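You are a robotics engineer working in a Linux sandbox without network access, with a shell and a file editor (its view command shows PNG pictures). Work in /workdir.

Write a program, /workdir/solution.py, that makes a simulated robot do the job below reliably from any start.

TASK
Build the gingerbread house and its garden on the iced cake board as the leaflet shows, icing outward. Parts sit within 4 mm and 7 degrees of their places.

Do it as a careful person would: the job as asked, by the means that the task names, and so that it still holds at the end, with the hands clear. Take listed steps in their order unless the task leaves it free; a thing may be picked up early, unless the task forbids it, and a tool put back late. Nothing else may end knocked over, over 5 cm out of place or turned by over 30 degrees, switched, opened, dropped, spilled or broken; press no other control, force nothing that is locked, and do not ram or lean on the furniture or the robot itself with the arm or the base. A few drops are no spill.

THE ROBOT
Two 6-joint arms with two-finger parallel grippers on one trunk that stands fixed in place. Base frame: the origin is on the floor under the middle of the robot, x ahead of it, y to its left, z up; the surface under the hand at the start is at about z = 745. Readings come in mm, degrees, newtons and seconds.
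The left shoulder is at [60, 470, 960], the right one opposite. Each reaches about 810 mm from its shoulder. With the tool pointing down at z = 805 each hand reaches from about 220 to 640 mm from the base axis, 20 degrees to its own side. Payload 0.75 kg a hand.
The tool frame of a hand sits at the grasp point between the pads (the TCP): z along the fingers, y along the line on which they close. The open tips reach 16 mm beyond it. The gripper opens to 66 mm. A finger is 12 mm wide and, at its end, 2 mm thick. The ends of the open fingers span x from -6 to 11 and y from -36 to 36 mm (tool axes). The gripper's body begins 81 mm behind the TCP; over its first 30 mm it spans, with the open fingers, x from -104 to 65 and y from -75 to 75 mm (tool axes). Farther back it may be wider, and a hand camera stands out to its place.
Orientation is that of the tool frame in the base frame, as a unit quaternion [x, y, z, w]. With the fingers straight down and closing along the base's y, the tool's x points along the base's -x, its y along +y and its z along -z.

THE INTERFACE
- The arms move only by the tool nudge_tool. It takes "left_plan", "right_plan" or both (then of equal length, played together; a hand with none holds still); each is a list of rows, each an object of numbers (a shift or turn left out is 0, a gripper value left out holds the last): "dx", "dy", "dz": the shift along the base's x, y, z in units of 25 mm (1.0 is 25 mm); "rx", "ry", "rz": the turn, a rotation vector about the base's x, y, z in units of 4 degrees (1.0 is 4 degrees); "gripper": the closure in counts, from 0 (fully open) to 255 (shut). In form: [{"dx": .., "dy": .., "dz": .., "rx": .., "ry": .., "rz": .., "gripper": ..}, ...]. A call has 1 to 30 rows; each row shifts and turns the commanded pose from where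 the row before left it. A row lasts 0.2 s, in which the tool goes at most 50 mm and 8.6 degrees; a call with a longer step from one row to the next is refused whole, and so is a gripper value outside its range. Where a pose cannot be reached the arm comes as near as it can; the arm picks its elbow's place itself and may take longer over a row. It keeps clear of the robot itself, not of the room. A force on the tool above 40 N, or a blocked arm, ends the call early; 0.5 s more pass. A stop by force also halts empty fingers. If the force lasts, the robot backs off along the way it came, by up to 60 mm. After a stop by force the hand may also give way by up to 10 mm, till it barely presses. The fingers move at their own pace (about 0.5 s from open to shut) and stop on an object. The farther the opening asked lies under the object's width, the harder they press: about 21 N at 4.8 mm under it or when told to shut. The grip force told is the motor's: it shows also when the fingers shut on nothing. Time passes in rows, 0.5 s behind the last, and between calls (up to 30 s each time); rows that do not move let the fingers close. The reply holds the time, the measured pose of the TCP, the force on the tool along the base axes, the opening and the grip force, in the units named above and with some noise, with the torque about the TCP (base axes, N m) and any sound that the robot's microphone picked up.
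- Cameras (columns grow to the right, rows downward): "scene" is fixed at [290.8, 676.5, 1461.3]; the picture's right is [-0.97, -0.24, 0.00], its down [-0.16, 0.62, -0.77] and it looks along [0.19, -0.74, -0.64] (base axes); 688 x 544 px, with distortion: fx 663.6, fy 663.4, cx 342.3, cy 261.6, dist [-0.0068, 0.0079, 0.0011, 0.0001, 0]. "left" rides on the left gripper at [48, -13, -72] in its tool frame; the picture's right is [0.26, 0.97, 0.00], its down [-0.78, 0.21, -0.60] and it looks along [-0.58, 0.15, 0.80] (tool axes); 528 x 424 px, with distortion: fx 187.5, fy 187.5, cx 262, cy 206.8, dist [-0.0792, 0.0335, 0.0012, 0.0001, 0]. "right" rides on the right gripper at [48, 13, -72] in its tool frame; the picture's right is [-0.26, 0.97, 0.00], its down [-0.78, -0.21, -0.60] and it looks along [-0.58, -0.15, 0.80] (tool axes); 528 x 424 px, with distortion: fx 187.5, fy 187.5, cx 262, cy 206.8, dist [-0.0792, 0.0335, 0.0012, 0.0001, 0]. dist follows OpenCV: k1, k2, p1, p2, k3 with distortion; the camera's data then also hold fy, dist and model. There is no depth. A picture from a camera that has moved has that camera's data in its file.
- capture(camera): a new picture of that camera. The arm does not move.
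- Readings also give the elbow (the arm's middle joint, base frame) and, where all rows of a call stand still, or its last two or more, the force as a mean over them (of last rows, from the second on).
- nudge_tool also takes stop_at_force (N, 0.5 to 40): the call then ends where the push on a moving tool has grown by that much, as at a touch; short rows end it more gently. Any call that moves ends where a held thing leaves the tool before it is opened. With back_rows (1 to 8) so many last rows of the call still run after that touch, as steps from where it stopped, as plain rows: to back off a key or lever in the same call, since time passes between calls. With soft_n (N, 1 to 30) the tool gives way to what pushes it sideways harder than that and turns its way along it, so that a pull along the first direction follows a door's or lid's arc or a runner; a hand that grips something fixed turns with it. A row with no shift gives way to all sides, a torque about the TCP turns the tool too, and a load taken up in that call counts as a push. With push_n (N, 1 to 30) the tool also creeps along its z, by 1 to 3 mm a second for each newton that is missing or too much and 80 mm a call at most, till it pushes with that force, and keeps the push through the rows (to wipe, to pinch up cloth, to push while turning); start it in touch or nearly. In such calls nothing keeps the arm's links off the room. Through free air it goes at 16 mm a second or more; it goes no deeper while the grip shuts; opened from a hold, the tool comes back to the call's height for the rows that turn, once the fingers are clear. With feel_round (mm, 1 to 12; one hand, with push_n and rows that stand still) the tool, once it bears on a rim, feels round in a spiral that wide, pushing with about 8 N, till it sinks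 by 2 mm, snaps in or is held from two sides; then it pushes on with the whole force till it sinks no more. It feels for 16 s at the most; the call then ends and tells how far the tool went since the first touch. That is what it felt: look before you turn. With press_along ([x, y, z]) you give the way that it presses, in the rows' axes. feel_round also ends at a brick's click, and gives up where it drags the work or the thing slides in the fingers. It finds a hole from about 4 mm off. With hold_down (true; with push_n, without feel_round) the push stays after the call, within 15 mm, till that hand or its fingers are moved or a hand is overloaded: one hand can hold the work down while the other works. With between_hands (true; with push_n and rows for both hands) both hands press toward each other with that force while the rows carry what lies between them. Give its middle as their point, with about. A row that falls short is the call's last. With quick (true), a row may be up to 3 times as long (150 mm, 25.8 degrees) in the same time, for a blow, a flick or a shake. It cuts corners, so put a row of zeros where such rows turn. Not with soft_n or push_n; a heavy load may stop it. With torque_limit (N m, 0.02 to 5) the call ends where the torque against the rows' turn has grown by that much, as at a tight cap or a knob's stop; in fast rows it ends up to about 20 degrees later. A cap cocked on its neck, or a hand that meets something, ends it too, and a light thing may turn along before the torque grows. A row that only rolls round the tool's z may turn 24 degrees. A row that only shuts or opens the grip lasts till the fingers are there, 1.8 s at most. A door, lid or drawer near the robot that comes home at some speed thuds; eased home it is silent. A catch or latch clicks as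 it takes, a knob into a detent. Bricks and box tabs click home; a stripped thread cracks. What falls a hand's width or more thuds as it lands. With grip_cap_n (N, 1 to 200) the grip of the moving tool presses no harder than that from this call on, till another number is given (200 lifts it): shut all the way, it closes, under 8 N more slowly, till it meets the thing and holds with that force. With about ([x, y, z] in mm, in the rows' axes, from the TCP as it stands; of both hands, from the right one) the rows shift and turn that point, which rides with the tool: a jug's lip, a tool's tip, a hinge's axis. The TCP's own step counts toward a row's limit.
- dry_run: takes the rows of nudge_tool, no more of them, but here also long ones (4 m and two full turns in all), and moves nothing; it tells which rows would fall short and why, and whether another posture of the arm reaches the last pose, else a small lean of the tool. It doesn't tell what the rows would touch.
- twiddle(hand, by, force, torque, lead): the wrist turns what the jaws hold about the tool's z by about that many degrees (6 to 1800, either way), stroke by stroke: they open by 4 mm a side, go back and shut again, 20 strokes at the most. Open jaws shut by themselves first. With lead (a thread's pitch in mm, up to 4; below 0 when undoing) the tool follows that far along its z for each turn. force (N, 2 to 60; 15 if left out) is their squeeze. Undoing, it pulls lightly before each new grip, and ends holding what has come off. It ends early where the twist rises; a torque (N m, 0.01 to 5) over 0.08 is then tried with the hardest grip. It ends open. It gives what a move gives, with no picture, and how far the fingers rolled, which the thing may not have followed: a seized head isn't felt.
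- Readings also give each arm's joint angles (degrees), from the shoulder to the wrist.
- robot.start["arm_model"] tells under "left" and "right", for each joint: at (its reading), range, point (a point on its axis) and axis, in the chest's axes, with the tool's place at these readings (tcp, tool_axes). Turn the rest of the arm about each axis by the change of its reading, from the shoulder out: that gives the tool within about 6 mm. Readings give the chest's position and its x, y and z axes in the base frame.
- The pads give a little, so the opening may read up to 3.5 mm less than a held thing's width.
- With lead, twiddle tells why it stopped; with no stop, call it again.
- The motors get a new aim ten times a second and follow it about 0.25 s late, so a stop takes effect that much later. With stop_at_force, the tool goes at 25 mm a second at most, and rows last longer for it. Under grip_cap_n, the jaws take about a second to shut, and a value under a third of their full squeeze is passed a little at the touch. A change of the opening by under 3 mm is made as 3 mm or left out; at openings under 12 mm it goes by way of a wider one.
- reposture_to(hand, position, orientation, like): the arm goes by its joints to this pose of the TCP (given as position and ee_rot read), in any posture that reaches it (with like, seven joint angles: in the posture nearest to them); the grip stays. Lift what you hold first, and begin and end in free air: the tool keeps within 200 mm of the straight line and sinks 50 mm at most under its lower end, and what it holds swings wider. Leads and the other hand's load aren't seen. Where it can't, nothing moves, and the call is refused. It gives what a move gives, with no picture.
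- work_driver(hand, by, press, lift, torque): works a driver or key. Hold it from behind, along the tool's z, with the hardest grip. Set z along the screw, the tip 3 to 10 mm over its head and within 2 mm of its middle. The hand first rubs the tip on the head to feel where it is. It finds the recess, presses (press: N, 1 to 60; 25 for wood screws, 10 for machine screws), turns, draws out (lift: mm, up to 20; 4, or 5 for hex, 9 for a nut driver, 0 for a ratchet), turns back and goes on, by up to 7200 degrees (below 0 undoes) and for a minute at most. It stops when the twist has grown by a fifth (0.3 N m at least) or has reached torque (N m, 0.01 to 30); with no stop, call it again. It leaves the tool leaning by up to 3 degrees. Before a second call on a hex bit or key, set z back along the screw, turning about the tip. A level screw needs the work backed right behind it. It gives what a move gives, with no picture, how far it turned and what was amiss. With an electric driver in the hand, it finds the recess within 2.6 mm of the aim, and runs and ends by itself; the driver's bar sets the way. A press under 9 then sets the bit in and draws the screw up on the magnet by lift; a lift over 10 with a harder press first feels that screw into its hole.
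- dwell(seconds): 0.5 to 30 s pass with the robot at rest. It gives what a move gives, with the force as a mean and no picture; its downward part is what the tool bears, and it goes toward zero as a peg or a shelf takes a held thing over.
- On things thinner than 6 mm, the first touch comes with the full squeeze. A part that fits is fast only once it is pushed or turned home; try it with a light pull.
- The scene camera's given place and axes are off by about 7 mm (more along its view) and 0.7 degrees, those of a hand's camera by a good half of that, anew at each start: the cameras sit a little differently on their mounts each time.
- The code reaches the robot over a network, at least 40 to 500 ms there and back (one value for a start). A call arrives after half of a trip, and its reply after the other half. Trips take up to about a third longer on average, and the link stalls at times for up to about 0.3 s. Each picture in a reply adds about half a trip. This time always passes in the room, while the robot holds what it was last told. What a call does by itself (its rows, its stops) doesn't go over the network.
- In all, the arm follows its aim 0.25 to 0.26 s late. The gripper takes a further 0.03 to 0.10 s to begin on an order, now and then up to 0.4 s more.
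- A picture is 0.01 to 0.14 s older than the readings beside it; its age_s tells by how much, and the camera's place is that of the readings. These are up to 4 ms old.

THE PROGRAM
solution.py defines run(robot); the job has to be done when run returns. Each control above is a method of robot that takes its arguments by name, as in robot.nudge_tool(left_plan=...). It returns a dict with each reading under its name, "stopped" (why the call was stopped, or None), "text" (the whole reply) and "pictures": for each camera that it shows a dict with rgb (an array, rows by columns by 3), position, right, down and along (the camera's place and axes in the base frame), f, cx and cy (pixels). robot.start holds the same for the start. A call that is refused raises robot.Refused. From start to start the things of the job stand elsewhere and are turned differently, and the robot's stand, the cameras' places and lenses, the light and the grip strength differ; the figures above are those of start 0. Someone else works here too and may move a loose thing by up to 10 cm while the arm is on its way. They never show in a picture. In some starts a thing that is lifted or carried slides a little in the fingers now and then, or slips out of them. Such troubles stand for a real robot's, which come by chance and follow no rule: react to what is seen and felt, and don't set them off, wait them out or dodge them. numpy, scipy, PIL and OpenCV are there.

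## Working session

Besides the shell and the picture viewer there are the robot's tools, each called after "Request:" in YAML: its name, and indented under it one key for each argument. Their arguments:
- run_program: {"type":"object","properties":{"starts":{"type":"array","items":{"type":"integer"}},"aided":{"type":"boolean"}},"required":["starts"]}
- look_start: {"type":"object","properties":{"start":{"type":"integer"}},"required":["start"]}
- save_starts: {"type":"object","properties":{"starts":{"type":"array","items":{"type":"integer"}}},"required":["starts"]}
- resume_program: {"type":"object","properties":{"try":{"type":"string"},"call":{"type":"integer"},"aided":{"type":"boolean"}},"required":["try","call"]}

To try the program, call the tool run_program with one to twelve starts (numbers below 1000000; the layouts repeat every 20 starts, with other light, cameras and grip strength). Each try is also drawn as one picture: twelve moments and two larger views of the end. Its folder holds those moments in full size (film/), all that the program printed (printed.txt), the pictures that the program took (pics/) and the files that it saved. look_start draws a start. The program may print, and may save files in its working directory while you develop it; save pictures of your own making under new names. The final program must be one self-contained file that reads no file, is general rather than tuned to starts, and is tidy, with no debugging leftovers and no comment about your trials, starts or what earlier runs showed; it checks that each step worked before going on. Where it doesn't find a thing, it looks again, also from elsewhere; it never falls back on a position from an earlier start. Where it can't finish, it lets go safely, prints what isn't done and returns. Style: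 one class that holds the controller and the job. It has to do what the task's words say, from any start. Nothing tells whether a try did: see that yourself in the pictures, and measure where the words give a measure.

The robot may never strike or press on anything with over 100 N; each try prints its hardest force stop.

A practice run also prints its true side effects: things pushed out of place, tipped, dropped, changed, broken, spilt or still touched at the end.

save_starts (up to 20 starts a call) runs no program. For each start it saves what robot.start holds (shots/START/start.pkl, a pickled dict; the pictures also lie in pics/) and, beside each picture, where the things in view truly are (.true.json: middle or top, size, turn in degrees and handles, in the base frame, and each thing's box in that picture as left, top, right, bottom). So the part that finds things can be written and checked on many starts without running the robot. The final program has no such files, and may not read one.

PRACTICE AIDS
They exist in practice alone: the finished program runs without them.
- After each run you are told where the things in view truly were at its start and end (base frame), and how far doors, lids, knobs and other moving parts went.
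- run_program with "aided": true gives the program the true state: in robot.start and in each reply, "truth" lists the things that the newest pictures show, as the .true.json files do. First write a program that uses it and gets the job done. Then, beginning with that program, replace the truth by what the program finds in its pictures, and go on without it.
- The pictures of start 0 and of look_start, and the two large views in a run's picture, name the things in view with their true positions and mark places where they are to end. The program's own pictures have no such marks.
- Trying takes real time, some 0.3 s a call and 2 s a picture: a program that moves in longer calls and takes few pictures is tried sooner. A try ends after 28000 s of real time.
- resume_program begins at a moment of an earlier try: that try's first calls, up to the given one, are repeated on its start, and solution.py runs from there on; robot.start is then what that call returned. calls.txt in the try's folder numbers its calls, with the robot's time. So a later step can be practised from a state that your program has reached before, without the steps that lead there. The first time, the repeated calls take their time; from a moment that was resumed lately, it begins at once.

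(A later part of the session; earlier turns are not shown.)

View /workdir/runs/016_start9/film.png

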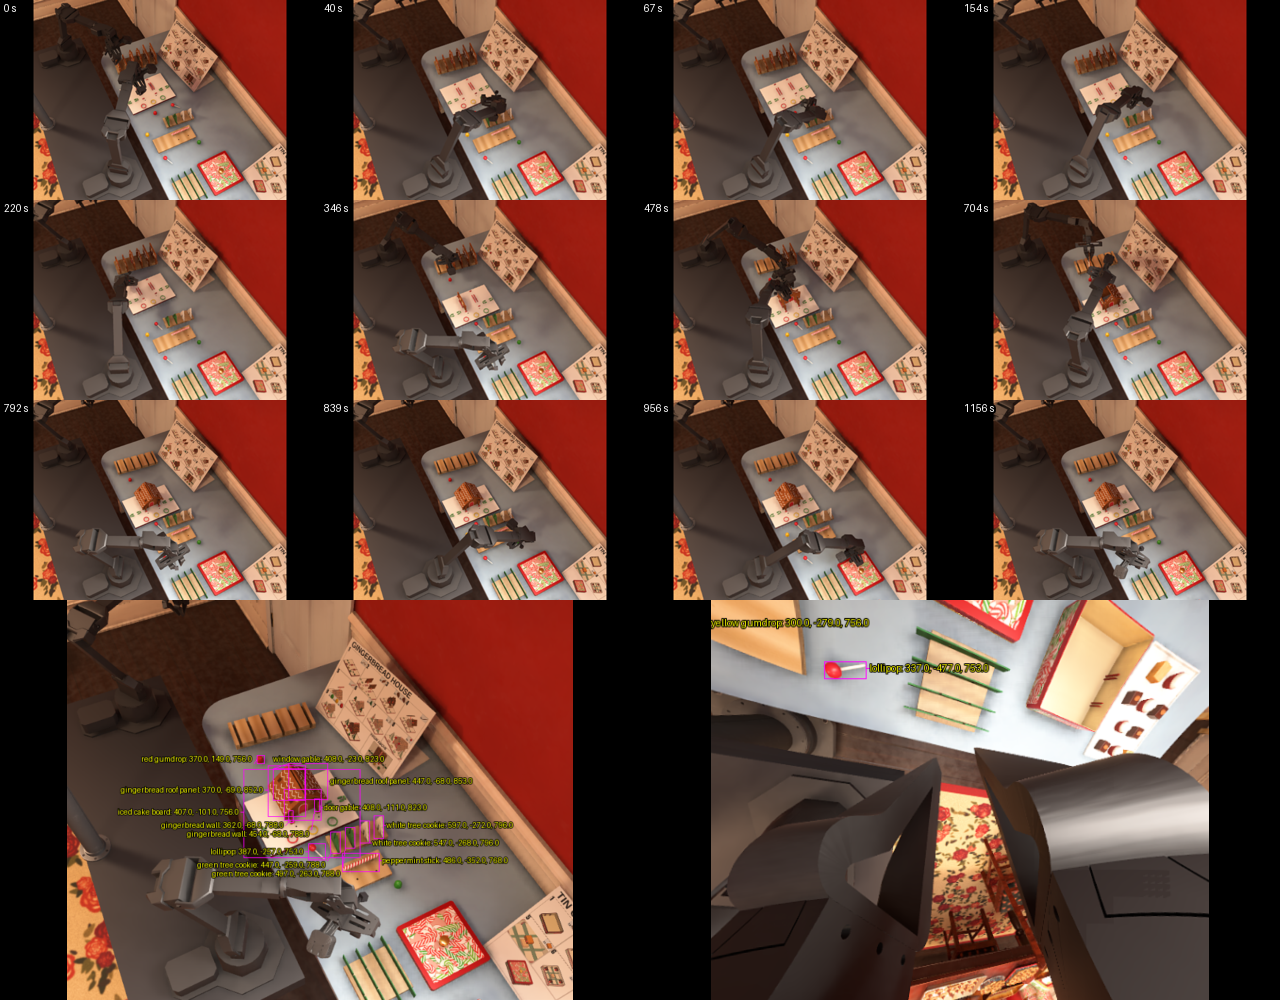

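```bash
cd /workdir
sed -n 300,373p runs/016_start6/log.txt | cut -c1-150
```

```text
 485.1 PLAN l@[ 2.  0. 66.] tilt 15 depth 44 l@[ 2.  0. 66.] tilt 47 depth 44 cost 1.7 
 485.1 #338 pick roof left
 485.1  #338 travel left  16 True
 507.5  V57 l roof 74/75 1.3; panel rac 308/325 1.7
 509.9  glide l 7.2 n2 miss [-0.5 -0.3 -0.6] 0.2deg F [-2.  2.  4.] gap 15.5
 516.5  glide l 57.2 n7 miss [-0.3 -0.5  0.2] 0.4deg F [ 5. -2.  6.] gap 15.5
 518.8  gap l 0 -> 5.5 grip 31.9
 522.7  glide l 34.0 n4 miss [-0.9  1.1 -2.4] 0.7deg F [-2.  1. -8.] gap 5.3
 523.6  V58 l roof 115/119 0.7
 523.6 #360 put roof left
 523.6  #360 travel left 
 537.7  V59 l roof 117/118 0.3; board 101/105 1.6; wall 4/28! 1.5; door gabl 23/38 1.5; window ga 55/66 1.4
 537.7     off place [  2.7 -33.6  -0.7] [-0.2 -0.4 -0.4] doubt 1.0 ERR [-3.3  1.2 -0.9]
 540.6  glide l 11.5 n2 miss [-0.5 -0.2 -1.2] 0.6deg F [ 3. -4.  5.] gap 5.3
 541.6  #366 watch right [roof,board,wall] roof board  [?,?,?]
 541.6   #366 travel right 
 550.8  V60 l roof 118/119 0.3; board 97/102 0.1; wall 3/24! 0.1; door gabl 19/34 0.1; window ga 51/69 0.1
 550.8     off place [  0.2 -20.9   1. ] [ 0.  -0.6 -0.5] doubt 0.8 ERR [-4.3  0.7 -0.8]
 550.8  V61 r roof 44/55 1.9; board 273/289 1.3; wall 9/11 1.2; door gabl 19/69! 1.2
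 550.8     off place [  0.9 -20.9   1.8] [-0.1 -0.5 -0.5] doubt 0.5 ERR [-3.5  0.9 -0. ]
 554.2  glide l 5.0 n2 miss [-0.1  0.1 -0.5] 0.3deg F [ 3. -6.  4.] gap 5.3
 555.2  inch l [397.7 -49.2 881.2] miss [ 0.9  0.1 -0.6] F [  7. -13.   0.] gap 5.3
 556.1  inch l [397.3 -49.1 881.1] miss [4.  0.7 2.8] F [  8. -14.   1.] gap 5.2
 557.1  inch l [397.  -48.9 880.7] miss [6.1 1.2 4.8] F [ 6. -7.  6.] gap 5.0
 559.0  glide l 7.4 n2 miss [ 0.3  1.3 -2.8] 0.3deg F [-1.  2. -7.] gap 5.0
 559.9  V62 l roof 115/115 0.2; board 85/86 1.4; wall 0/17! 1.3; door gabl 10/24! 1.4; window ga 56/75 1.1
 559.9     off place [  1.  -17.6  -2.9] [-0.7 -0.4  0.4] doubt 0.9 ERR [-3.4  1.1 -1.2]
 559.9  V63 r roof 42/54 0.6; board 281/293 0.9; wall 6/11 0.8; door gabl 19/67! 1.0
 559.9     off place [  1.5 -17.4  -2. ] [-0.8 -0.2  0.3] doubt 0.6 ERR [-2.7  1.4 -0.3]
 563.2  glide l 2.3 n1 miss [ 0.7  0.3 -0.6] 0.2deg F [ 0.  4. -8.] gap 5.0
 564.2  glide l 1.0 n1 miss [-0.1  0.  -0.9] 0.1deg F [ 1. -1. -3.] gap 5.0
 565.1  inch l [397.7 -49.8 882. ] miss [ 0.5 -0.2  0.7] F [ 0.  2. -3.] gap 5.0
 566.1  inch l [397.  -49.6 881.3] miss [3.2 0.4 3.5] F [ 4. -5.  6.] gap 5.0
 567.0  inch l [396.6 -49.5 880.1] miss [5.3 0.8 4.8] F [ 4. -6.  7.] gap 5.0
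 569.0  glide l 8.3 n2 miss [-0.2  1.9 -3. ] 0.3deg F [-1.  3. -8.] gap 5.0
 569.9  V64 l roof 113/123 2.3; board 80/82 0.7; wall 1/19! 0.6; door gabl 12/23 0.8; window ga 51/72 0.6
 569.9     off place [  0.7 -17.4  -2.3] [-0.5 -1.5 -0.4] doubt 0.9 ERR [-5.6  1.2 -0.5]
 569.9  V65 r roof 22/65! 0.4; board 271/284 0.6; wall 6/11 0.5; door gabl 19/63! 0.7
 569.9     off place [  0.7 -17.4  -2.2] [-0.5 -1.5 -0.4] doubt 0.8 ERR [-5.6  1.2 -0.5]
 574.4  glide l 3.5 n2 miss [ 0.6 -0.1  0. ] 0.2deg F [  9. -22.  -4.] gap 5.0
 575.4  inch l [397.2 -45.3 883.2] miss [0.7 1.3 0.1] F [-2.  6. -3.] gap 5.0
 576.4  inch l [395.8 -46.7 882.9] miss [2.8 0.4 3.3] F [ 4. -4.  6.] gap 5.0
 577.3  inch l [395.7 -46.7 882.3] miss [5.1 0.8 5.2] F [ 4. -4.  7.] gap 5.0
 579.3  glide l 7.1 n2 miss [-0.   1.4 -1.9] 0.3deg F [-0. -1. -8.] gap 5.0
 580.2  V66 l roof 96/121 0.7; board 48/49 0.4; wall 2/17! 0.4; door gabl 17/22 0.4; window ga 51/71 0.3
 580.2     off place [  1.2 -17.    0.2] [-0.  -0.5  1. ] doubt 0.9 ERR [-5.7  0.6 -1.4]
 580.2  V67 r roof 16/52! 0.1; board 274/286 0.2; wall 6/11 0.1; door gabl 17/65! 0.3
 580.2     off place [  1.1 -17.    0.2] [-0.  -0.5  0.9] doubt 0.9 ERR [-5.7  0.6 -1.4]
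 583.6  glide l 1.6 n1 miss [0.8 0.3 2. ] 0.4deg F [  7. -16.  -5.] gap 5.0
 584.6  glide l 2.2 n1 miss [-0.7  0.2 -1.4] 0.4deg F [ 4. -9. -3.] gap 5.0
 585.5  inch l [397.3 -45.9 882. ] miss [1.3 0.4 1.4] F [ 2. -2.  4.] gap 5.0
 586.5  inch l [396.8 -45.5 881.2] miss [4.4 1.3 4.2] F [ 6. -4.  6.] gap 5.0
 588.4  glide l 6.8 n2 miss [-0.8  0.8 -2.6] 0.3deg F [-1.  2. -8.] gap 5.0
 589.4  V68 l roof 122/122 0.7; board 83/86 0.4; wall 1/16! 0.3; door gabl 12/13 0.4; window ga 47/67 0.5
 589.4     off place [ -0.6 -17.6  -1.4] [-0.2  0.8  0.3] doubt 0.9 ERR [-6.2  0.8 -2.4]
 589.4  V69 r roof 14/56! 0.3; board 265/284 0.4; wall 6/11 0.3; door gabl 19/66! 0.4
 589.4     off place [ -0.6 -17.6  -1.4] [-0.2  0.9  0.2] doubt 0.8 ERR [-6.1  0.8 -2.3]
 592.6  glide l 2.1 n1 miss [-0.6  1.  -2.6] 0.5deg F [-8. 20.  0.] gap 5.0
 593.6  glide l 2.9 n1 miss [-0.3 -0.  -0.1] 0.3deg F [-0.  2. -8.] gap 5.0
 594.6  inch l [397.1 -46.4 885. ] miss [1.3 0.2 2.7] F [ 0. -1. -2.] gap 5.0
 595.5  inch l [395.2 -47.5 883.6] miss [ 1.8 -0.5  3.6] F [ 4. -4.  6.] gap 5.0
 596.4  inch l [395.2 -47.4 882.8] miss [ 4.3 -0.1  5.3] F [ 4. -4.  7.] gap 5.0
 598.4  glide l 6.9 n2 miss [-0.1  1.  -1.2] 0.3deg F [-1.  2. -8.] gap 5.0
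 599.3  V70 l roof 116/117 0.5; board 96/98 0.6; wall 0/18! 0.7; door gabl 11/27! 0.6; window ga 54/73 0.8
 599.3     off place [ -0.8 -19.    0.4] [-0.3  0.7 -0.1] doubt 0.9 ERR [-5.5  0.9 -2.1]
 599.3  V71 r roof 15/54! 0.4; board 272/288 0.4; wall 6/11 0.4; door gabl 22/65! 0.4
 599.3     off place [ -0.7 -19.    0.4] [-0.4  0.7 -0.1] doubt 0.9 ERR [-5.5  0.9 -2. ]
 603.2  glide l 3.2 n1 miss [-1.3  0.7 -1. ] 0.3deg F [-7. 20.  1.] gap 5.0
 604.2  glide l 1.8 n1 miss [-0.3  0.4 -0. ] 0.4deg F [ 1. -3. -3.] gap 5.0
 605.2  inch l [396.3 -49.  882.7] miss [-0.1 -0.6  0.8] F [-7. 20.  1.] gap 5.0
 606.2  inch l [397.4 -47.2 880.4] miss [4.5 1.7 2. ] F [ 1.  0. -2.] gap 5.0
 607.1  inch l [397.  -48.  880.4] miss [6.5 1.3 4.4] F [ 5. -5.  4.] gap 5.0
 609.1  glide l 7.1 n2 miss [ 0.3  0.4 -0.8] 0.3deg F [-2.  3. -9.] gap 5.0
 609.1  SETBACK0 the roof does not go in
```

```bash
cd /workdir && cat vw.py; python vw.py 016_start6 @roof 59 61 62 63
```

```text
"usage: vw.py run idx... -> v/o.png with belief overlays"
from dev import *
FORMS={'board':BOARD,'leaflet':LEAFLET,**{n:f for n,(f,_) in HOLDERS.items()},**{n:k.form for n,k in KINDS.items()}}
def load(run):
    V=[]
    with open(f'/workdir/runs/{run}/views.pkl','rb') as f:
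        while 1:
            try: V.append(pickle.load(f))
            except EOFError: return V
def toview(d):
    rgb=cv2.imdecode(d['jpg'],1).astype('float32'); return Record(rgb=rgb,tones=tone(cv2.GaussianBlur(rgb,(0,0),.7)),maps={},K=d['K'],dist=d['dist'],T=d['T'],cam=d['cam'])
def scene_of(d):
    b=new_belief(); B=[new_frame(b,T,six(0,0),name=n,form=FORMS[n],colour=KINDS[n].colour if n in KINDS else 'icing' if n=='board' else 'wood') for n,T in d['bodies']]
    S=[solid(x.form,x.T,x.colour,x) for x in B]
    for h,(T,gap,q) in d['arms'].items(): S+=hand_solids(h,T,gap)+arm_solids(h,q)
    return B,S
def overlay(d,focus=None,size=130,s=3):
    v=toview(d); B,S=scene_of(d); im=cv2.resize(v.rgb[...,::-1].astype('uint8'),None,fx=s,fy=s,interpolation=cv2.INTER_CUBIC)
    for b in B:
        if b.name=='leaflet': continue
        e=visible_edges(v,b,S)
        if len(e.uv)<3: continue
        measure_edges(v,e,2.5); good=(e.merit>.2)&(np.abs(misses(v,e)[0])<1.3)
        for u,g in zip(e.uv,good): cv2.circle(im,tuple(map(int,(u+.5)*s)),1,(255,255,0) if g else (255,0,255),-1)
    if focus:
        c=[b for b in B if b.name.startswith(focus.rstrip('12'))][-1 if focus[-1]=='2' else 0]; u=project(v,apply(c.T,c.form.middle))[0]
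        x,y=[int(np.clip(u[k]-size,0,v.rgb.shape[1-k]-2*size)*s) for k in(0,1)]; im=im[y:y+2*size*s,x:x+2*size*s]
    return im
if __name__=='__main__':
    ims=[]; cache={}; run=None; focus=None; size=100; cols=3
    for a in sys.argv[1:]:
        if '_start' in a: run=a; V=load(a)
        elif a[0]=='@': focus=a[1:] or None
        elif a[0]=='s': size=int(a[1:])
        elif a[0]=='c': cols=int(a[1:])
        else: im=overlay(V[int(a)],focus,size); im=cv2.resize(im,None,fx=1500/cols/im.shape[1],fy=1500/cols/im.shape[1],interpolation=cv2.INTER_AREA); cv2.putText(im,a,(5,20),0,.6,(0,255,255),2); ims.append(im)
    mont(ims,'/workdir/v/o.png',cols)
```

View /workdir/v/o.png

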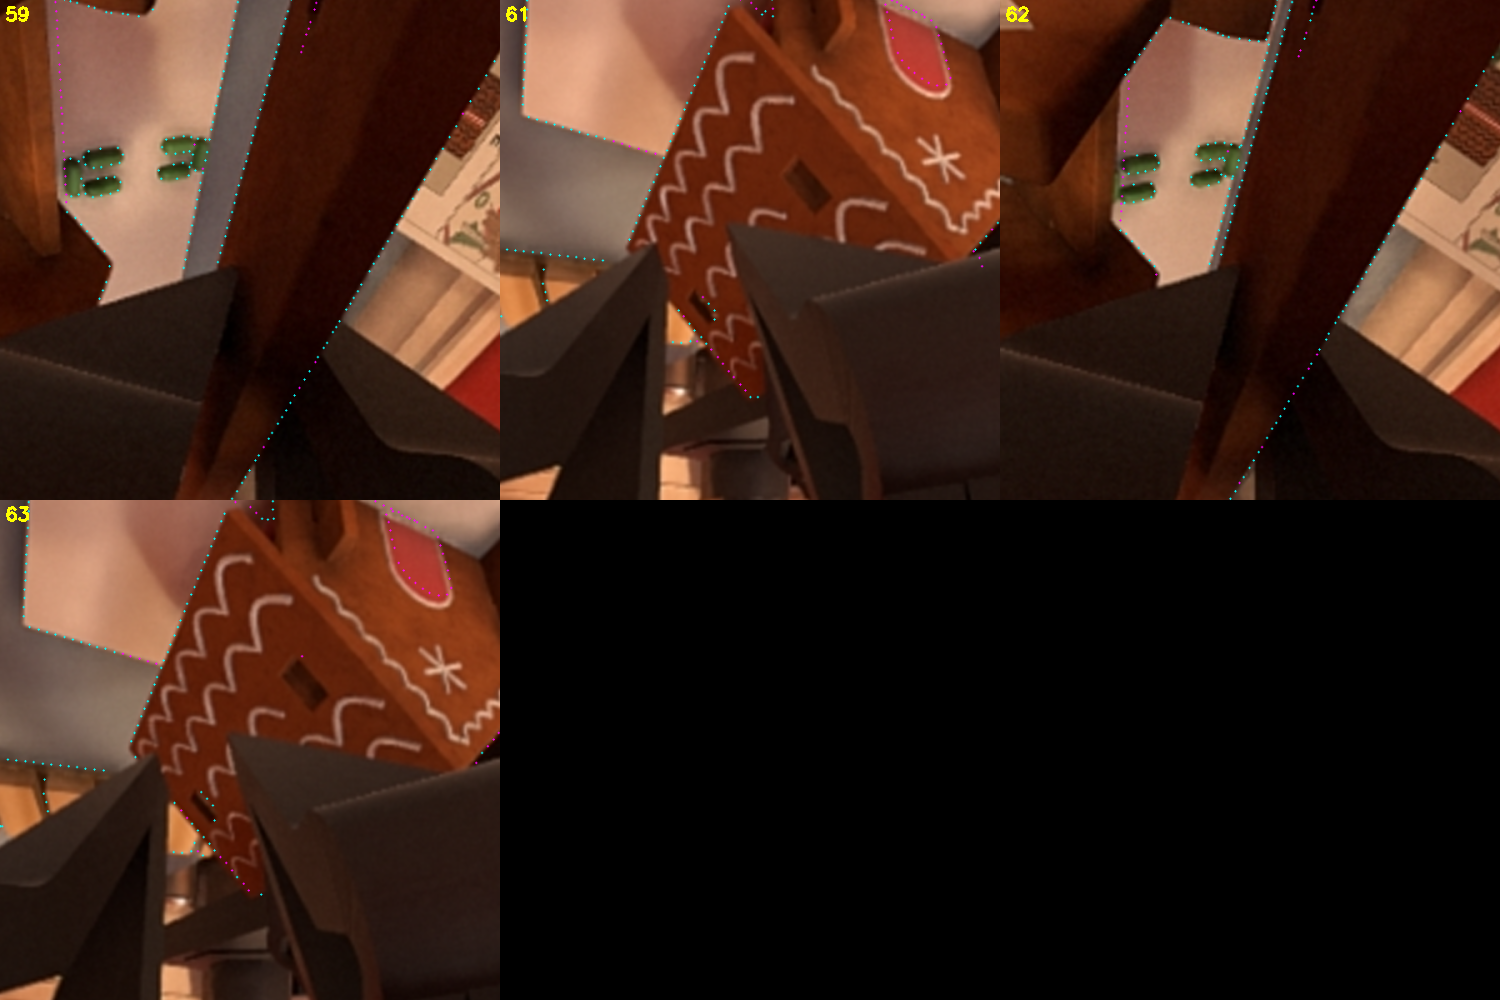

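```bash
cd /workdir && sed -n 109,299p runs/016_start6/log.txt | grep -v "glide\|travel\|gap . \|watch" | cut -c1-140 | sed 's/^ *[0-9.]* *//' ; python vw.py 016_start6 c2 59 61
```

```text
PLAN l@[ 2.  0. 27.] tilt 15 depth 41 l@[ 2.  0. 27.] tilt 15 depth 41 cost 1.1 
#82 pick wall left
V14 l wall 89/96 1.3; panel rac 104/105 1.7
V15 l wall 117/161 1.3
#103 put wall left
V16 l wall 124/158 1.0; board 527/552 0.2
off place [ 0.2  2.1 27.3] [1.6 0.  0. ] doubt 0.9 ERR [ 1.1  0.  -1.7]
V17 l wall 125/154 0.1; board 467/493 0.2
off place [ 1.8  1.2 17.2] [ 0.4 -0.3 -0.1] doubt 0.7 ERR [ 0.6 -0.  -1.8]
V18 r wall 0/31! 1.4; board 237/325 1.5
off place [ 1.8  1.2 17.2] [ 0.4 -0.3 -0.1] doubt 0.7 ERR [ 0.6 -0.  -1.8]
inch l [412.9 -37.1 802.4] miss [-0.9  0.6 -1. ] F [-5.  6.  2.] gap 4.9
inch l [413.2 -38.  799.1] miss [-0.6 -0.3  1.6] F [-10.  14.   3.] gap 4.9
inch l [413.3 -38.3 794.8] miss [-0.5 -0.5  2.4] F [-12.  14.   4.] gap 4.9
inch l [413.7 -38.9 793.9] miss [-0.1 -1.1  5. ] F [ 4. -6. 10.] gap 5.0
inch l [414.3 -39.5 793.8] miss [ 0.5 -1.8  5.7] F [ 6. -7. 12.] gap 5.0
V19 l wall 112/135 0.4; board 346/421 0.1
off place [-0.3 -0.4 -0.7] [0.1 0.3 0.1] doubt 1.0 ERR [ 0.9 -0.7 -1.7]
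V20 r wall 28/35 0.5; board 210/285 0.0
off place [-0.5 -0.3 -0.3] [0.3 0.9 0.2] doubt 0.6 ERR [ 1.1 -0.7 -1.3]
V21 l wall 103/119 1.1; board 496/524 0.5
off place [-0.7 -0.3 -0.6] [1.  0.5 0. ] doubt 1.4 ERR [ 0.7 -0.  -1.7]
V22 r wall 36/45 0.7; board 208/286 0.2
off place [-0.6 -0.3 -0.1] [1.  0.9 0.1] doubt 0.9 ERR [ 1.  -0.1 -1.1]
#135 plan wall [-46.  32.   0.]
PLAN l@[-1.  0. 37.] tilt 19 depth 32 l@[-1.  0. 37.] tilt 19 depth 32 cost 1.1 
#135 pick wall left
V23 l wall 91/95 2.0; panel rac 107/110 2.0
V24 l wall 122/147 2.1
#154 put wall left
V25 l wall 129/151 0.0; board 270/286 0.5; wall 53/116! 0.5
off place [-3.6  0.2 28.6] [-0.1  0.2  0. ] doubt 0.8 ERR [-0.8 -0.1 -2.4]
V26 l wall 128/153 0.0; board 264/279 0.2; wall 40/76 0.3
off place [-1.4 -0.1 15.2] [-0.1  0.4 -0.2] doubt 0.6 ERR [-1.5 -0.1 -2.8]
V27 r board 215/286 0.1; wall 44/51 0.2
off place [-1.4 -0.1 15.2] [-0.1  0.4 -0.2] doubt 0.6 ERR [-1.5 -0.  -2.8]
inch l [322.3 -47.2 810.7] miss [-0.4 -0.2 -0.4] F [ 1. -2.  4.] gap 5.0
inch l [322.5 -47.5 805.9] miss [-0.2 -0.5  0.3] F [ 2. -4.  7.] gap 5.0
inch l [323.1 -48.3 805. ] miss [ 0.4 -1.3  4.3] F [ 0. -1.  8.] gap 5.0
inch l [323.7 -49.1 804.4] miss [ 0.9 -2.1  5.8] F [-12.  20.   7.] gap 5.0
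V28 l wall 110/135 0.3; board 254/286 0.3; wall 19/22 0.3
off place [-0.1  0.4 -1.1] [-0.5  1.   0. ] doubt 1.0 ERR [-0.  -0.3 -2.1]
V29 r board 208/290 0.1; wall 45/51 0.1
off place [-0.1  0.4 -1.1] [-0.5  1.   0. ] doubt 1.0 ERR [-0.  -0.3 -2.1]
V30 l wall 107/111 0.7; board 302/313 0.3; wall 67/121 0.3
off place [-0.   0.5 -0.3] [-0.4  0.9  0.2] doubt 1.4 ERR [ 0.  -0.3 -1.3]
V31 r board 208/288 0.1; wall 46/51 0.2
off place [-0.   0.5 -0.3] [-0.4  0.9  0.2] doubt 1.4 ERR [-0.  -0.3 -1.3]
#180 plan door gable [  0.  -12.5   0. ]
PLAN l@[-9.  0. 59.] tilt 50 depth 55 r@[ 0.  0. 81.] tilt 20 depth 50 cost 3.9 
#180 pick door gable left
V32 l door gabl 84/93 0.6
V33 l door gabl 118/155 0.4
#200 hand_over door gable right
V34 l door gabl 114/149 0.2
V35 r door gabl 81/96 1.4
V36 r door gabl 73/124 0.5
#228 put door gable right
V37 r door gabl 71/101 0.1; board 218/222 0.9; wall 51/68 0.9; wall 46/48 0.7
off place [-3.1 -0.7 78.9] [-0.3  0.7  0.1] doubt 1.2 ERR [-1.7 -0.9 -2.1]
V38 r door gabl 71/104 0.2; board 218/229 0.2; wall 50/71 0.2; wall 52/54 0.3
off place [-3.6 -0.1 67.2] [-0.1  0.9  0.1] doubt 1.1 ERR [-2.1 -1.4 -1.8]
V39 l door gabl 88/136 1.8; board 232/250 0.3; wall 18/19 0.4; wall 58/62 0.4
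off place [-1.3 -0.3 67.6] [-0.1 -0.1 -0. ] doubt 0.4 ERR [-0.9 -1.6 -1.4]
inch r [375.4 -96.2 910.2] miss [ 0.5 -1.4 -0.8] F [-14. -13.  -1.] gap 3.2
inch r [375.4 -95.9 904.4] miss [ 0.6 -1.1 -0.7] F [3. 4. 4.] gap 3.2
inch r [375.5 -95.4 898.8] miss [ 0.6 -0.6 -0.7] F [2. 1. 4.] gap 3.2
inch r [376.5 -94.8 893.8] miss [ 1.7 -0.   0. ] F [-1.  0.  4.] gap 3.2
inch r [375.6 -95.2 887.1] miss [ 0.8 -0.5 -1.6] F [-3. -3.  2.] gap 3.2
inch r [375.5 -95.6 887.3] miss [ 0.6 -0.8 -1.1] F [-10. -10.  -5.] gap 3.2
V40 r door gabl 52/87 0.1; board 217/239 0.3; wall 62/98 0.3; wall 68/68 0.4
off place [-2.6 -0.3 34.4] [ 0.2  1.1 -0.2] doubt 0.4 ERR [-0.7 -1.  -1.6]
V41 l door gabl 46/78 0.1; board 208/228 0.0; wall 13/18 0.0; wall 46/48 0.1
off place [-2.6 -0.3 34.4] [ 0.2  1.1 -0.2] doubt 0.3 ERR [-0.7 -1.1 -1.6]
inch r [374.5 -95.4 883.2] miss [-0.3 -0.6  1.1] F [17. 16. -2.] gap 3.2
inch r [374.3 -95.1 877.2] miss [-0.5 -0.3  0.1] F [3. 2. 4.] gap 3.2
inch r [374.5 -94.8 870.4] miss [-0.4  0.  -1.7] F [-5. -5.  0.] gap 3.2
inch r [374.5 -94.6 863.5] miss [-0.4  0.2 -1.9] F [-3. -3.  2.] gap 3.2
inch r [374.7 -94.6 858.1] miss [-0.2  0.2 -0.4] F [3. 1. 4.] gap 3.2
inch r [374.8 -94.4 852.4] miss [-0.   0.4 -0.7] F [3. 2. 4.] gap 3.2
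inch r [375.  -93.6 852. ] miss [0.2 1.1 4.6] F [ 5.  5. 14.] gap 3.2
inch r [374.9 -93.5 852. ] miss [0.1 1.3 5.6] F [12.  9. 16.] gap 3.2
V42 r door gabl 57/89 0.6; board 240/275 0.5; wall 80/128 0.6; wall 33/38 0.5
off place [-1.4  0.7  0.1] [-0.3  0.4  0.1] doubt 0.8 ERR [-0.4 -0.5 -0.9]
V43 l door gabl 26/34 0.1; board 214/231 0.1; wall 3/14! 0.1; wall 37/41 0.1
off place [-1.2  0.7  0. ] [-0.3  0.3  0.1] doubt 0.6 ERR [-0.3 -0.5 -1. ]
V44 r door gabl 36/61 2.4; board 236/244 0.4; wall 66/92 0.4; wall 40/44 0.5
off place [-0.7  0.5 -0.4] [ 1.4 -0.1  0.7] doubt 1.0 ERR [-1.  -0.4 -1.4]
V45 l door gabl 49/56 1.0; board 215/231 0.2; wall 4/13! 0.2; wall 41/41 0.2
off place [-0.8  0.4 -1.2] [ 1.3 -0.3  0.9] doubt 0.9 ERR [-1.3 -0.4 -2.2]
#273 plan window gable [ 0.  76.5  0. ]
PLAN l@[ 2.  0. 66.] tilt 13 depth 55 l@[ 2.  0. 66.] tilt 13 depth 55 cost 1.4 
#273 pick window gable left
V46 l window ga 54/70 1.0
V47 l window ga 114/158 1.1
#294 put window gable left
#294 retire right
V48 l window ga 98/156 0.5; board 230/233 0.3; wall 19/24 0.3; door gabl 55/65 0.6
off place [ 1.  -1.  78.4] [-0.3 -0.2  0.1] doubt 0.5 ERR [ 0.4 -0.4 -0.6]
V49 l window ga 100/155 0.0; board 219/220 0.2; wall 17/26 0.2; door gabl 61/70 0.1
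off place [ 1.9 -2.1 66.3] [-0.2 -0.2 -0.1] doubt 0.4 ERR [ 0.5 -0.4 -0.7]
V50 r window ga 28/29 4.9; board 53/61 4.8; door gabl 18/19 4.5
off place [ 1.8 -2.1 66.3] [-0.2 -0.2 -0.1] doubt 0.4 ERR [ 0.4 -0.5 -0.7]
inch l [355.   -9.7 892.3] miss [ 0.  -0.6  0.3] F [ 14. -24.  -1.] gap 4.3
inch l [354.5  -9.7 885.8] miss [-0.4 -0.6 -1.1] F [-5.  9.  0.] gap 4.3
inch l [354.1  -9.1 880. ] miss [-0.8 -0.1 -0.8] F [-12.  21.  -2.] gap 4.3
inch l [355.1  -9.5 875. ] miss [ 0.2 -0.4  0. ] F [ 13. -25.  -2.] gap 4.3
inch l [355.3  -9.4 870.1] miss [ 0.4 -0.3  0.1] F [ 1. -5.  4.] gap 4.3
inch l [355.1  -8.1 868.4] miss [ 0.1  1.  -1.6] F [-6. 13. -5.] gap 4.3
V51 l window ga 91/145 0.0; board 190/190 0.6; wall 15/33! 0.6; door gabl 79/101 0.7
off place [ 1.9 -3.6 33.2] [-0.8 -0.4  0.4] doubt 0.4 ERR [ 0.4 -0.2 -0.8]
V52 r window ga 19/20 0.5; board 50/61 0.4; door gabl 15/17 0.4
off place [ 1.9 -3.6 33.3] [-0.8 -0.4  0.4] doubt 0.4 ERR [ 0.4 -0.2 -0.8]
inch l [355.8 -10.4 865.8] miss [ 0.9 -1.2  1.9] F [ 13. -25.  -2.] gap 4.3
inch l [354.8  -9.5 859.5] miss [-0.1 -0.3  0.6] F [ 13. -23.  -3.] gap 4.3
inch l [355.1 -10.3 854.1] miss [ 0.3 -1.1  0.2] F [-12.  21.  -1.] gap 4.3
inch l [355.1 -10.1 849.3] miss [ 0.2 -1.   0.4] F [-10.  17.   0.] gap 4.3
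inch l [355.6 -10.6 844.4] miss [ 0.7 -1.5  0.5] F [-8. 16.  0.] gap 4.3
inch l [355.9 -10.7 840. ] miss [ 1.1 -1.6  1.1] F [ 4. -6.  4.] gap 4.3
inch l [355.4 -11.2 834.8] miss [ 0.5 -2.1  1. ] F [  8. -17.  11.] gap 4.5
inch l [354.8 -11.  835.2] miss [-0.  -1.9  6.4] F [ 12. -21.   0.] gap 4.5
V53 l window ga 106/140 0.5; board 146/150 0.4; wall 16/52! 0.4; door gabl 35/50 0.5
off place [1.7 0.8 0.1] [ 0.1  0.1 -0.7] doubt 0.5 ERR [ 0.4  0.2 -1.9]
V54 r window ga 13/13 0.3; board 52/59 0.3; door gabl 16/19 0.3
off place [1.6 0.8 0.1] [ 0.1  0.1 -0.7] doubt 0.5 ERR [ 0.3  0.1 -1.9]
V55 l window ga 56/77 1.1; board 206/210 0.6; wall 12/37! 0.7; door gabl 51/81 0.6
off place [1.5 1.2 0.1] [ 0.7  0.  -0.7] doubt 1.0 ERR [ 0.1 -0.2 -0.9]
V56 r window ga 20/20 0.4; board 54/60 0.4; door gabl 15/17 0.4
off place [1.6 1.2 0. ] [ 0.7 -0.1 -0.7] doubt 0.9 ERR [ 0.1 -0.2 -1. ]
#338 plan roof [73.9 32.  59.1]
```

View /workdir/v/o.png

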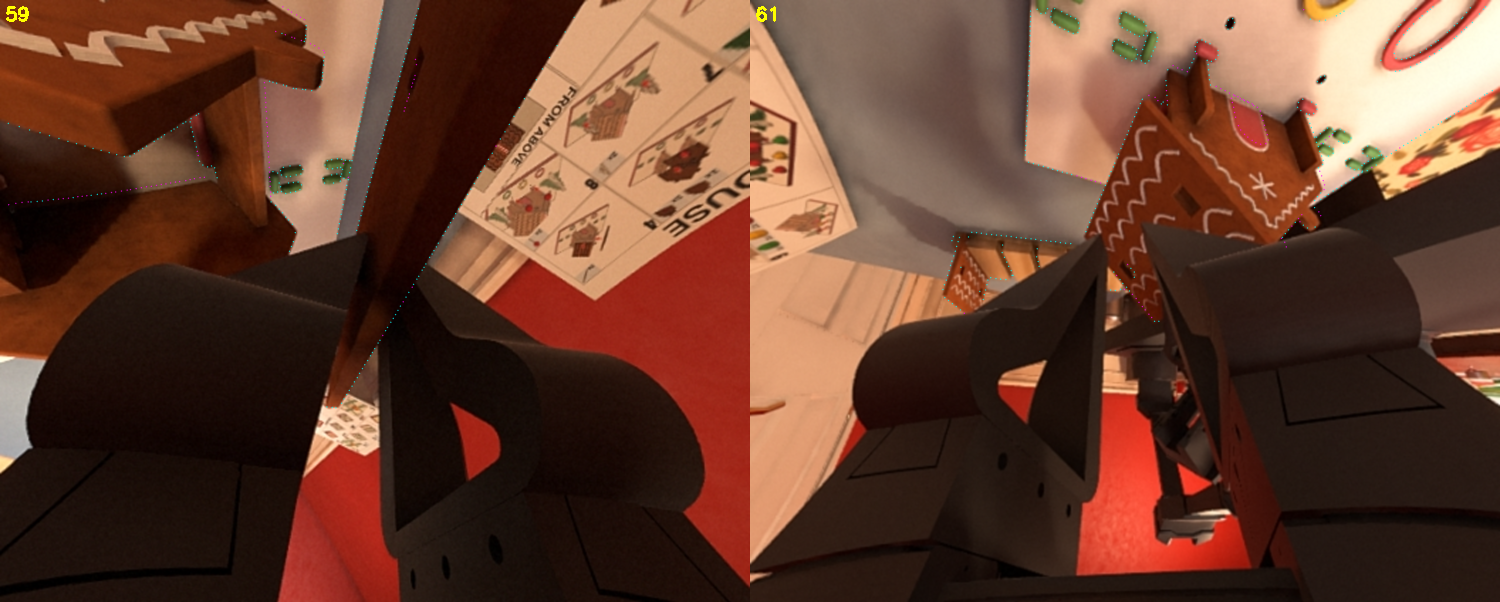

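```bash
cd /workdir && sed -n 250,452p runs/016_start9/log.txt | grep -v "travel\|watch\|retire" | cut -c1-125 | sed 's/^ *[0-9.]* *//; s/inch \(.\) \[[^]]*\]/i\1/' | awk '/^V/{printf "%s ", $1; next} {print}' | sed 's/off place/op/'; grep -il "crack\|snap\|broke" runs/016_start9/* 2>/dev/null; tail -3 runs/016_start9/calls.txt
```

```text
PLAN l@[ 0.  0. 56.] tilt 50 depth 55 r@[-1.  0. 88.] tilt 36 depth 35 cost 3.8 
#245 pick door gable left
V46 glide l 4.5 n2 miss [0.  0.3 0.1] 0.4deg F [-12.  12.   2.] gap 16.0
glide l 68.8 n8 miss [0.2 0.  0.1] 0.4deg F [ 11. -13.  -7.] gap 16.0
gap l 0 -> 4.8 grip 33.1
glide l 34.0 n4 miss [-1.   0.4 -1.5] 0.5deg F [ 9. -9. -7.] gap 4.4
V47 #266 hand_over door gable right
V48 V49 glide r 4.1 n2 miss [-0.   0.2  1.1] 0.4deg F [17. 14.  3.] gap 15.6
glide r 49.8 n6 miss [-1.   0.1 -0.3] 0.5deg F [-12. -12.  -1.] gap 15.6
glide r 1.5 n1 miss [-0.5  0.7 -0. ] 0.7deg F [18. 16.  2.] gap 15.6
gap r 0 -> 3.1 grip 33.2
gap l 16.0 -> 15.6 grip 0.1
glide l 71.0 n8 miss [-0.8  0.  -0.3] 0.2deg F [ 7. -5. -4.] gap 15.6
V50 #293 put door gable right
V51 op [ 1.6 -0.7 78. ] [-0.3 -0.1 -0.3] doubt 1.7 ERR [1.5 0.2 0. ]
glide r 11.1 n2 miss [-0.9 -0.6 -1.6] 0.4deg F [1. 1. 5.] gap 2.4
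V52 op [-1.  -0.8 65.3] [-0.1  0.3  0.1] doubt 1.5 ERR [ 1.3 -0.1  0.3]
V53 op [-2.4 -0.7 65. ] [-0.1  0.6  0. ] doubt 0.3 ERR [ 0.3 -0.1  0. ]
glide r 4.3 n2 miss [-0.6  0.3 -0.7] 0.5deg F [2. 3. 5.] gap 2.4
glide r 0.9 n1 miss [-0.7  0.1 -1.5] 0.4deg F [ 6.  6. -6.] gap 2.4
glide r 1.6 n1 miss [ 0.2 -0.3  0.3] 0.1deg F [ 9. 13. -3.] gap 2.4
ir miss [-0.1 -0.6 -0.1] F [-4. -6.  1.] gap 2.4
ir miss [-0.6  1.  -0.7] F [1. 2. 5.] gap 2.4
ir miss [-0.5  0.2 -0.6] F [-0.  2.  4.] gap 2.4
ir miss [ 0.1 -0.4 -0.4] F [0. 2. 5.] gap 2.4
ir miss [ 0.1  0.4 -1.2] F [0. 2. 4.] gap 2.4
ir miss [-0.   0.6 -0.7] F [ 2.  3. -1.] gap 2.4
V54 op [-0.3 -0.1 34.8] [-0.3  0.4  0.4] doubt 0.4 ERR [ 0.1 -0.2 -0.2]
V55 op [-0.4 -0.1 34.7] [-0.3  0.4  0.4] doubt 0.3 ERR [-0.  -0.2 -0.3]
ir miss [-0.2  0.8 -0.5] F [1. 2. 4.] gap 2.4
ir miss [-0.2 -0.2 -0.8] F [2. 2. 5.] gap 2.4
ir miss [-0.1  0.3 -0.6] F [1. 1. 5.] gap 2.4
ir miss [-0.8  0.5 -0.8] F [1. 4. 5.] gap 2.4
ir miss [ 0.3 -0.3 -1.3] F [-0.  1.  4.] gap 2.4
ir miss [-0.4  0.9 -0.7] F [1. 2. 6.] gap 2.4
ir miss [0.3 2.  4.7] F [-1.  1. 10.] gap 2.4
ir miss [1.2 2.7 7.8] F [-2.  2. 13.] gap 2.4
V56 op [2.8 1.2 0.7] [-0.5 -1.   0.4] doubt 1.0 ERR [ 0.7  0.3 -0.3]
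V57 op [1.9 1.3 0.2] [-0.5 -0.4  0.4] doubt 0.5 ERR [ 0.4  0.3 -0.8]
gap r 16.0 -> 15.3 grip 0.0
glide r 51.5 n6 miss [0.1 0.8 0. ] 0.3deg F [ 8. 11. -6.] gap 15.3
V58 op [ 1.8  0.8 -0.1] [-0.5 -0.6  0.1] doubt 1.3 ERR [-0.9 -0.2 -1.1]
V59 op [ 1.3  0.9 -0.7] [-0.4 -0.   0.2] doubt 0.5 ERR [-0.7 -0.2 -1.7]
#336 plan window gable [ 0.  76.5  0. ]
PLAN l@[ 0.  0. 64.] tilt 26 depth 55 l@[ 0.  0. 64.] tilt 26 depth 55 cost 1.5 
#336 pick window gable left
V60 glide l 7.1 n2 miss [0.7 0.9 1.2] 0.5deg F [ 17. -14.  -2.] gap 15.6
glide l 69.6 n8 miss [ 0.1  0.  -0.1] 0.4deg F [ 2. -3.  5.] gap 15.6
gap l 0 -> 4.8 grip 33.1
glide l 34.0 n4 miss [-1.1  0.1 -1.5] 0.4deg F [-1.  0. -8.] gap 4.4
V61 #357 put window gable left
V62 op [ 0.3 -1.2 77.6] [ 0.2 -0.3  0. ] doubt 0.6 ERR [ 0.   0.1 -1.4]
glide l 10.7 n2 miss [ 0.3  1.2 -2.1] 0.3deg F [ 0. -3.  4.] gap 4.4
V63 op [-0.7 -3.  65.6] [-0.3 -0.2  0.2] doubt 0.5 ERR [ 0.1  0.8 -1.4]
V64 op [-0.7 -3.  65.6] [-0.3 -0.2  0.2] doubt 0.5 ERR [ 0.1  0.8 -1.4]
glide l 5.4 n2 miss [-0.2  0.5  1. ] 0.7deg F [ 12. -24.  -2.] gap 4.4
il miss [-0.5  1.  -1.1] F [-8. 15.  0.] gap 4.4
il miss [ 0.1  0.4 -2.5] F [-10.  21.  -2.] gap 4.4
il miss [ 0.4 -0.7 -1.8] F [-11.  22.  -1.] gap 4.4
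il miss [ 0.6 -0.1 -0.5] F [ 12. -24.  -3.] gap 4.4
il miss [ 0.1 -0.2 -1. ] F [-1.  0.  2.] gap 4.4
V65 op [ 0.5 -2.7 33.4] [-0.8 -0.6  0.1] doubt 0.4 ERR [-0.2  0.7 -1.6]
V66 op [ 0.5 -2.7 33.4] [-0.8 -0.6  0.1] doubt 0.4 ERR [-0.2  0.7 -1.6]
glide l 1.8 n1 miss [-0.3 -0.3 -0.4] 0.6deg F [ 12. -24.  -3.] gap 4.4
glide l 0.6 n1 miss [-0.1  0.3 -0.1] 0.4deg F [-2.  5. -2.] gap 4.4
il miss [ 0.   0.3 -0.3] F [-6. 10.  2.] gap 4.4
il miss [ 0.6 -0.6 -0.7] F [-10.  19.   0.] gap 4.4
il miss [ 0.7 -1.2 -0.3] F [-9. 18.  1.] gap 4.4
il miss [ 0.5 -0.5 -0.5] F [ 11. -23.  -4.] gap 4.4
il miss [ 0.1 -1.2 -0.2] F [-3.  5.  3.] gap 4.4
il miss [-0.1 -0.8  0.1] F [-9. 17.  2.] gap 4.4
il miss [ 1.  -1.2  2.2] F [ 10. -23.  -4.] gap 4.4
il miss [ 1.2 -2.   5.2] F [  4. -12.  11.] gap 4.4
il miss [ 1.2 -2.1  6.1] F [-3.  6.  9.] gap 4.4
V67 op [-1.4 -0.4  0.3] [-0.5 -0.1 -0. ] doubt 0.4 ERR [-0.5  0.7 -0.7]
V68 op [-1.4 -0.4  0.3] [-0.5 -0.1 -0. ] doubt 0.4 ERR [-0.5  0.7 -0.7]
gap l 16.0 -> 15.3 grip 0.0
glide l 71.0 n8 miss [-0.  -0.9  2.4] 0.5deg F [ 4. -7. -4.] gap 15.3
V69 op [-1.5 -0.7  0.2] [ 0.5  0.2 -0.3] doubt 1.1 ERR [-0.3  0.2 -0.8]
V70 op [-1.5 -0.7  0.2] [ 0.5  0.2 -0.3] doubt 1.1 ERR [-0.3  0.2 -0.8]
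#402 plan roof [73.9 32.  59.1]
PLAN l@[ 1.  0. 57.] tilt 12 depth 53 l@[ 1.  0. 57.] tilt 46 depth 53 cost 1.6 
#402 pick roof left
V71 glide l 2.4 n1 miss [ 0.5  0.4 -0.2] 0.4deg F [ 21. -13.  -1.] gap 15.3
glide l 66.9 n8 miss [ 0.1 -0.2 -0.2] 0.4deg F [ 2. -3.  4.] gap 15.3
gap l 0 -> 5.4 grip 33.1
glide l 34.0 n4 miss [-1.5 -0.9 -1.7] 0.5deg F [-0.  0. -8.] gap 5.1
V72 #424 put roof left
V73 op [  1.6 -35.6  -1.7] [ 0.  -0.1 -0.2] doubt 1.4 ERR [-0.5 -0.2 -1.1]
glide l 13.8 n2 miss [0.5 0.6 0.1] 0.4deg F [ 11. -24.  -4.] gap 5.1
V74 op [  1.8 -21.9  -0. ] [ 0.4 -0.3 -0.4] doubt 1.0 ERR [-0.5  0.4 -0.8]
V75 op [  2.1 -21.7   0.7] [ 0.3 -0.  -0.5] doubt 0.5 ERR [ 0.1  0.7 -0.1]
glide l 6.5 n2 miss [-0.2 -0.2 -1.5] 0.5deg F [ 1. -0.  3.] gap 5.1
glide l 1.5 n1 miss [-0.3  0.5 -1.4] 0.4deg F [ 12. -23.  -5.] gap 5.1
glide l 1.5 n1 miss [-0.5  0.5  0.5] 0.4deg F [-4. 11. -2.] gap 5.1
il miss [ 0.8 -0.4  2.4] F [  6. -13.  -7.] gap 5.1
il miss [1.3 0.4 0.8] F [ 11. -23.  -6.] gap 5.1
il miss [-0.1  0.2  0.5] F [-0. -1. -2.] gap 5.1
il miss [1.1 0.3 1. ] F [  6. -12.  -0.] gap 5.1
V76 op [ 1.1 -1.9 -0.6] [ 0.3 -0.2 -0.4] doubt 1.1 ERR [-0.1  0.7 -0. ]
V77 op [ 1.4 -1.6 -0.3] [ 0.3  0.1 -0.6] doubt 0.6 ERR [0.5 0.9 0.3]
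gap l 16.0 -> 15.3 grip 0.1
glide l 69.2 n8 miss [-0.1  0.3 -0.2] 0.3deg F [  7. -18.  -4.] gap 15.3
V78 op [ 1.1 -0.9 -0.5] [-0.7 -0.2  0.1] doubt 1.2 ERR [-0.1  1.2  0.1]
V79 op [ 1.  -0.9 -0.8] [-0.7 -0.1  0.1] doubt 0.5 ERR [-0.1  1.2 -0.1]
#458 plan roof [-73.9  32.   59.1]
PLAN l@[-6.  0. 73.] tilt 55 depth 55 r@[57.  0. 17.] tilt 51 depth 55 cost 6.0 
#458 pick roof left
V80 glide l 3.9 n1 miss [-0.6  0.7 -0.5] 0.5deg F [23.  2. -5.] gap 15.3
glide l 69.2 n8 miss [-1.   0.5 -1.1] 0.5deg F [2. 0. 4.] gap 15.3
glide l 1.5 n1 miss [ 0.7 -0.  -0.5] 0.3deg F [-11.   1.   0.] gap 15.3
gap l 0 -> 4.8 grip 33.0
glide l 34.0 n4 miss [-1.2 -0.7 -1.5] 0.6deg F [ 2. -1. -8.] gap 4.4
V81 #479 hand_over roof right
V82 V83 glide r 71.3 n8 miss [-2.   0.9  0.3] 0.1deg F [ -7. -10.  -2.] gap 15.3
glide r 2.2 n1 miss [ 0.9  0.  -0.8] 0.3deg F [-1.  0. -3.] gap 15.3
gap r 0 -> 3.1 grip 33.0
gap l 16.0 -> 15.6 grip 0.0
glide l 71.0 n8 miss [-1.  -0.4 -0.7] 0.2deg F [-0. -0. -7.] gap 15.6
V84 #507 put roof right
V85 op [  0.7 -34.9  -1.5] [-0.2 -0.4 -0.1] doubt 2.0 ERR [-0.7  0.6 -0.9]
glide r 13.0 n2 miss [-0.9 -0.6 -1. ] 0.3deg F [-12.  -7.   3.] gap 2.7
V86 op [ -0.1 -22.2  -1.4] [-0.1  0.1 -0.2] doubt 2.0 ERR [-1.1 -0.2 -1.5]
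V87 op [ -0.1 -20.8  -1.4] [-0.2 -0.1 -1.3] doubt 0.8 ERR [-1.1  1.3 -1.5]
glide r 6.2 n2 miss [-0.8 -0.1  0.1] 0.4deg F [-13.  -7.   2.] gap 2.7
ir miss [-0.  -0.3 -0. ] F [-12.  -8.   3.] gap 2.7
ir miss [-0.4  0.4  0.1] F [-14.  -7.   3.] gap 2.7
ir miss [ 0.6 -0.3  0.5] F [-12.  -7.   4.] gap 2.7
ir miss [-0.2  0.6  0.9] F [-13.  -6.   3.] gap 2.7
V88 op [-1.4 -2.1  0.7] [-0.3  0.3 -0.1] doubt 1.7 ERR [-1.2  1.8 -0.8]
V89 op [-0.7 -2.1  1.1] [-0.3  0.2  0.5] doubt 1.5 ERR [-0.4  1.8 -0.4]
gap r 16.0 -> 15.6 grip 0.1
glide r 71.0 n8 miss [ 0.1 -0.6  0.2] 0.2deg F [-17.  -6.   2.] gap 15.6
V90 op [-0.7 -1.1  1.1] [-0.3  0.2  0.5] doubt 2.6 ERR [-0.4 -2.3  0.3]
V91 op [-0.2 -0.5  1.5] [-0.7  0.2  0.8] doubt 2.0 ERR [-0.  -1.2  0.7]
#536 plan stick [  0.  32. 134.]
runs/016_start9/solution.py
runs/016_start9/start.pkl
runs/016_start9/views.pkl
843 1150.0 s reposture_to
844 1150.8 s reposture_to
845 1155.6 s nudge_tool
```

```bash
cd /workdir && for r in runs/0{07,13,16}_start*; do echo "== $r $(grep -ho 'side effects.*' $r/*.txt | head -1 | cut -c1-80)"; awk '/hand_over/{name=$0; sub(/^.*hand_over /,"",name); on=1; last=""} on&&/glide/{last=$0} on&&/gap . 0 ->/{sub(/^.*miss/,"",last); g=$0; sub(/^.*gap . 0/,"",g); printf "%s |%s |%s\n", name,last,g; on=0}' $r/log.txt; done; grep -h "gap r 0 ->" runs/016_start0/log.txt | head -8 | cut -c8-;  grep -h "gap . 0 ->" runs/016_start3/log.txt | cut -c8- | tr '\n' ';'; ls runs/016_start9 | grep -v "^st0\|^sb"
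```

```text
== runs/007_start0 
wall left right | [ 0.2 -0.5  0.4] 0.4deg F [9. 9. 3.] gap 15.2 | -> 4.7 grip 21.5
== runs/007_start14 
== runs/007_start3 
== runs/007_start9 
== runs/013_start0 
window gable right | [-0.8 -0.4 -0.7] 0.1deg F [-11. -17.  -2.] gap 15.6 | -> 4.7 grip 20.6
roof right | [ 0.1  0.1 -0.1] 0.6deg F [-0.  1. -2.] gap 15.2 | -> 4.3 grip 21.2
== runs/013_start1 
== runs/013_start14 
== runs/013_start9 
== runs/016_start0 
roof right | [-0.5 -0.9 -1.7] 0.4deg F [-15. -19.  -8.] gap 16.0 | -> 4.3 grip 20.6
== runs/016_start3 
wall right | [-0.6 -0.6 -1.2] 0.5deg F [-13. -14.  -4.] gap 15.9 | -> 3.6 grip 32.8
window gable right | [-0.4  0.  -0.8] 0.6deg F [ -9. -11.  -0.] gap 15.2 | -> 3.2 grip 33.2
roof right | [ 0.2 -0.6 -0.6] 0.3deg F [4. 4. 6.] gap 15.9 | -> 3.2 grip 33.0
roof right | [-0.   0.7  0.7] 0.3deg F [-4. -5.  2.] gap 16.0 | -> 3.4 grip 32.5
green tree left | [ 0.1  0.1 -0.6] 0.2deg F [ 4. -2.  5.] gap 15.9 | -> 2.6 grip 33.2
white tree left | [0.5 0.2 0.1] 0.3deg F [-10.   9.   4.] gap 15.2 | -> 3.0 grip 33.2
white tree right | [-0.6 -0.6 -0.2] 0.3deg F [-12. -11.   2.] gap 15.7 | -> 2.6 grip 32.8
white tree left | [ 0.4 -0.2 -0.7] 0.2deg F [ 3. -2.  7.] gap 15.2 | -> 2.3 grip 33.1
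== runs/016_start6 
door gable right | [-0.4  0.1  1.7] 0.8deg F [14. 15.  2.] gap 15.1 | -> 3.6 grip 31.5
== runs/016_start9 
door gable right | [-0.5  0.7 -0. ] 0.7deg F [18. 16.  2.] gap 15.6 | -> 3.1 grip 33.2
roof right | [ 0.9  0.  -0.8] 0.3deg F [-1.  0. -3.] gap 15.3 | -> 3.1 grip 33.0
  gap r 0 -> 19.5 grip 20.8
 gap r 0 -> 5.9 grip 21.0
 gap r 0 -> 4.3 grip 20.6
 gap r 0 -> 10.9 grip 20.7
 gap r 0 -> 5.9 grip 21.1
 gap r 0 -> 5.9 grip 20.6
 gap r 0 -> 6.2 grip 20.5
  gap r 0 -> 13.7 grip 21.2
 gap r 0 -> 4.9 grip 33.0; gap l 0 -> 4.9 grip 33.4; gap r 0 -> 3.6 grip 32.8; gap l 0 -> 5.1 grip 33.4; gap l 0 -> 4.9 grip 32.8; gap r 0 -> 3.2 grip 33.2; gap l 0 -> 4.9 grip 33.1; gap r 0 -> 3.2 grip 33.0; gap r 0 -> 3.1 grip 32.8; gap l 0 -> 4.7 grip 33.2; gap r 0 -> 3.4 grip 32.5; gap r 0 -> 10.7 grip 32.5; gap r 0 -> 4.9 grip 32.9; gap l 0 -> 2.6 grip 33.2; gap r 0 -> 4.9 grip 33.0; gap r 0 -> 4.5 grip 33.2; gap l 0 -> 3.0 grip 33.2; gap r 0 -> 2.6 grip 32.8; gap l 0 -> 2.3 grip 33.1;calls.txt
film
film.png
log.txt
pics
printed.txt
solution.py
start.pkl
views.pkl
```

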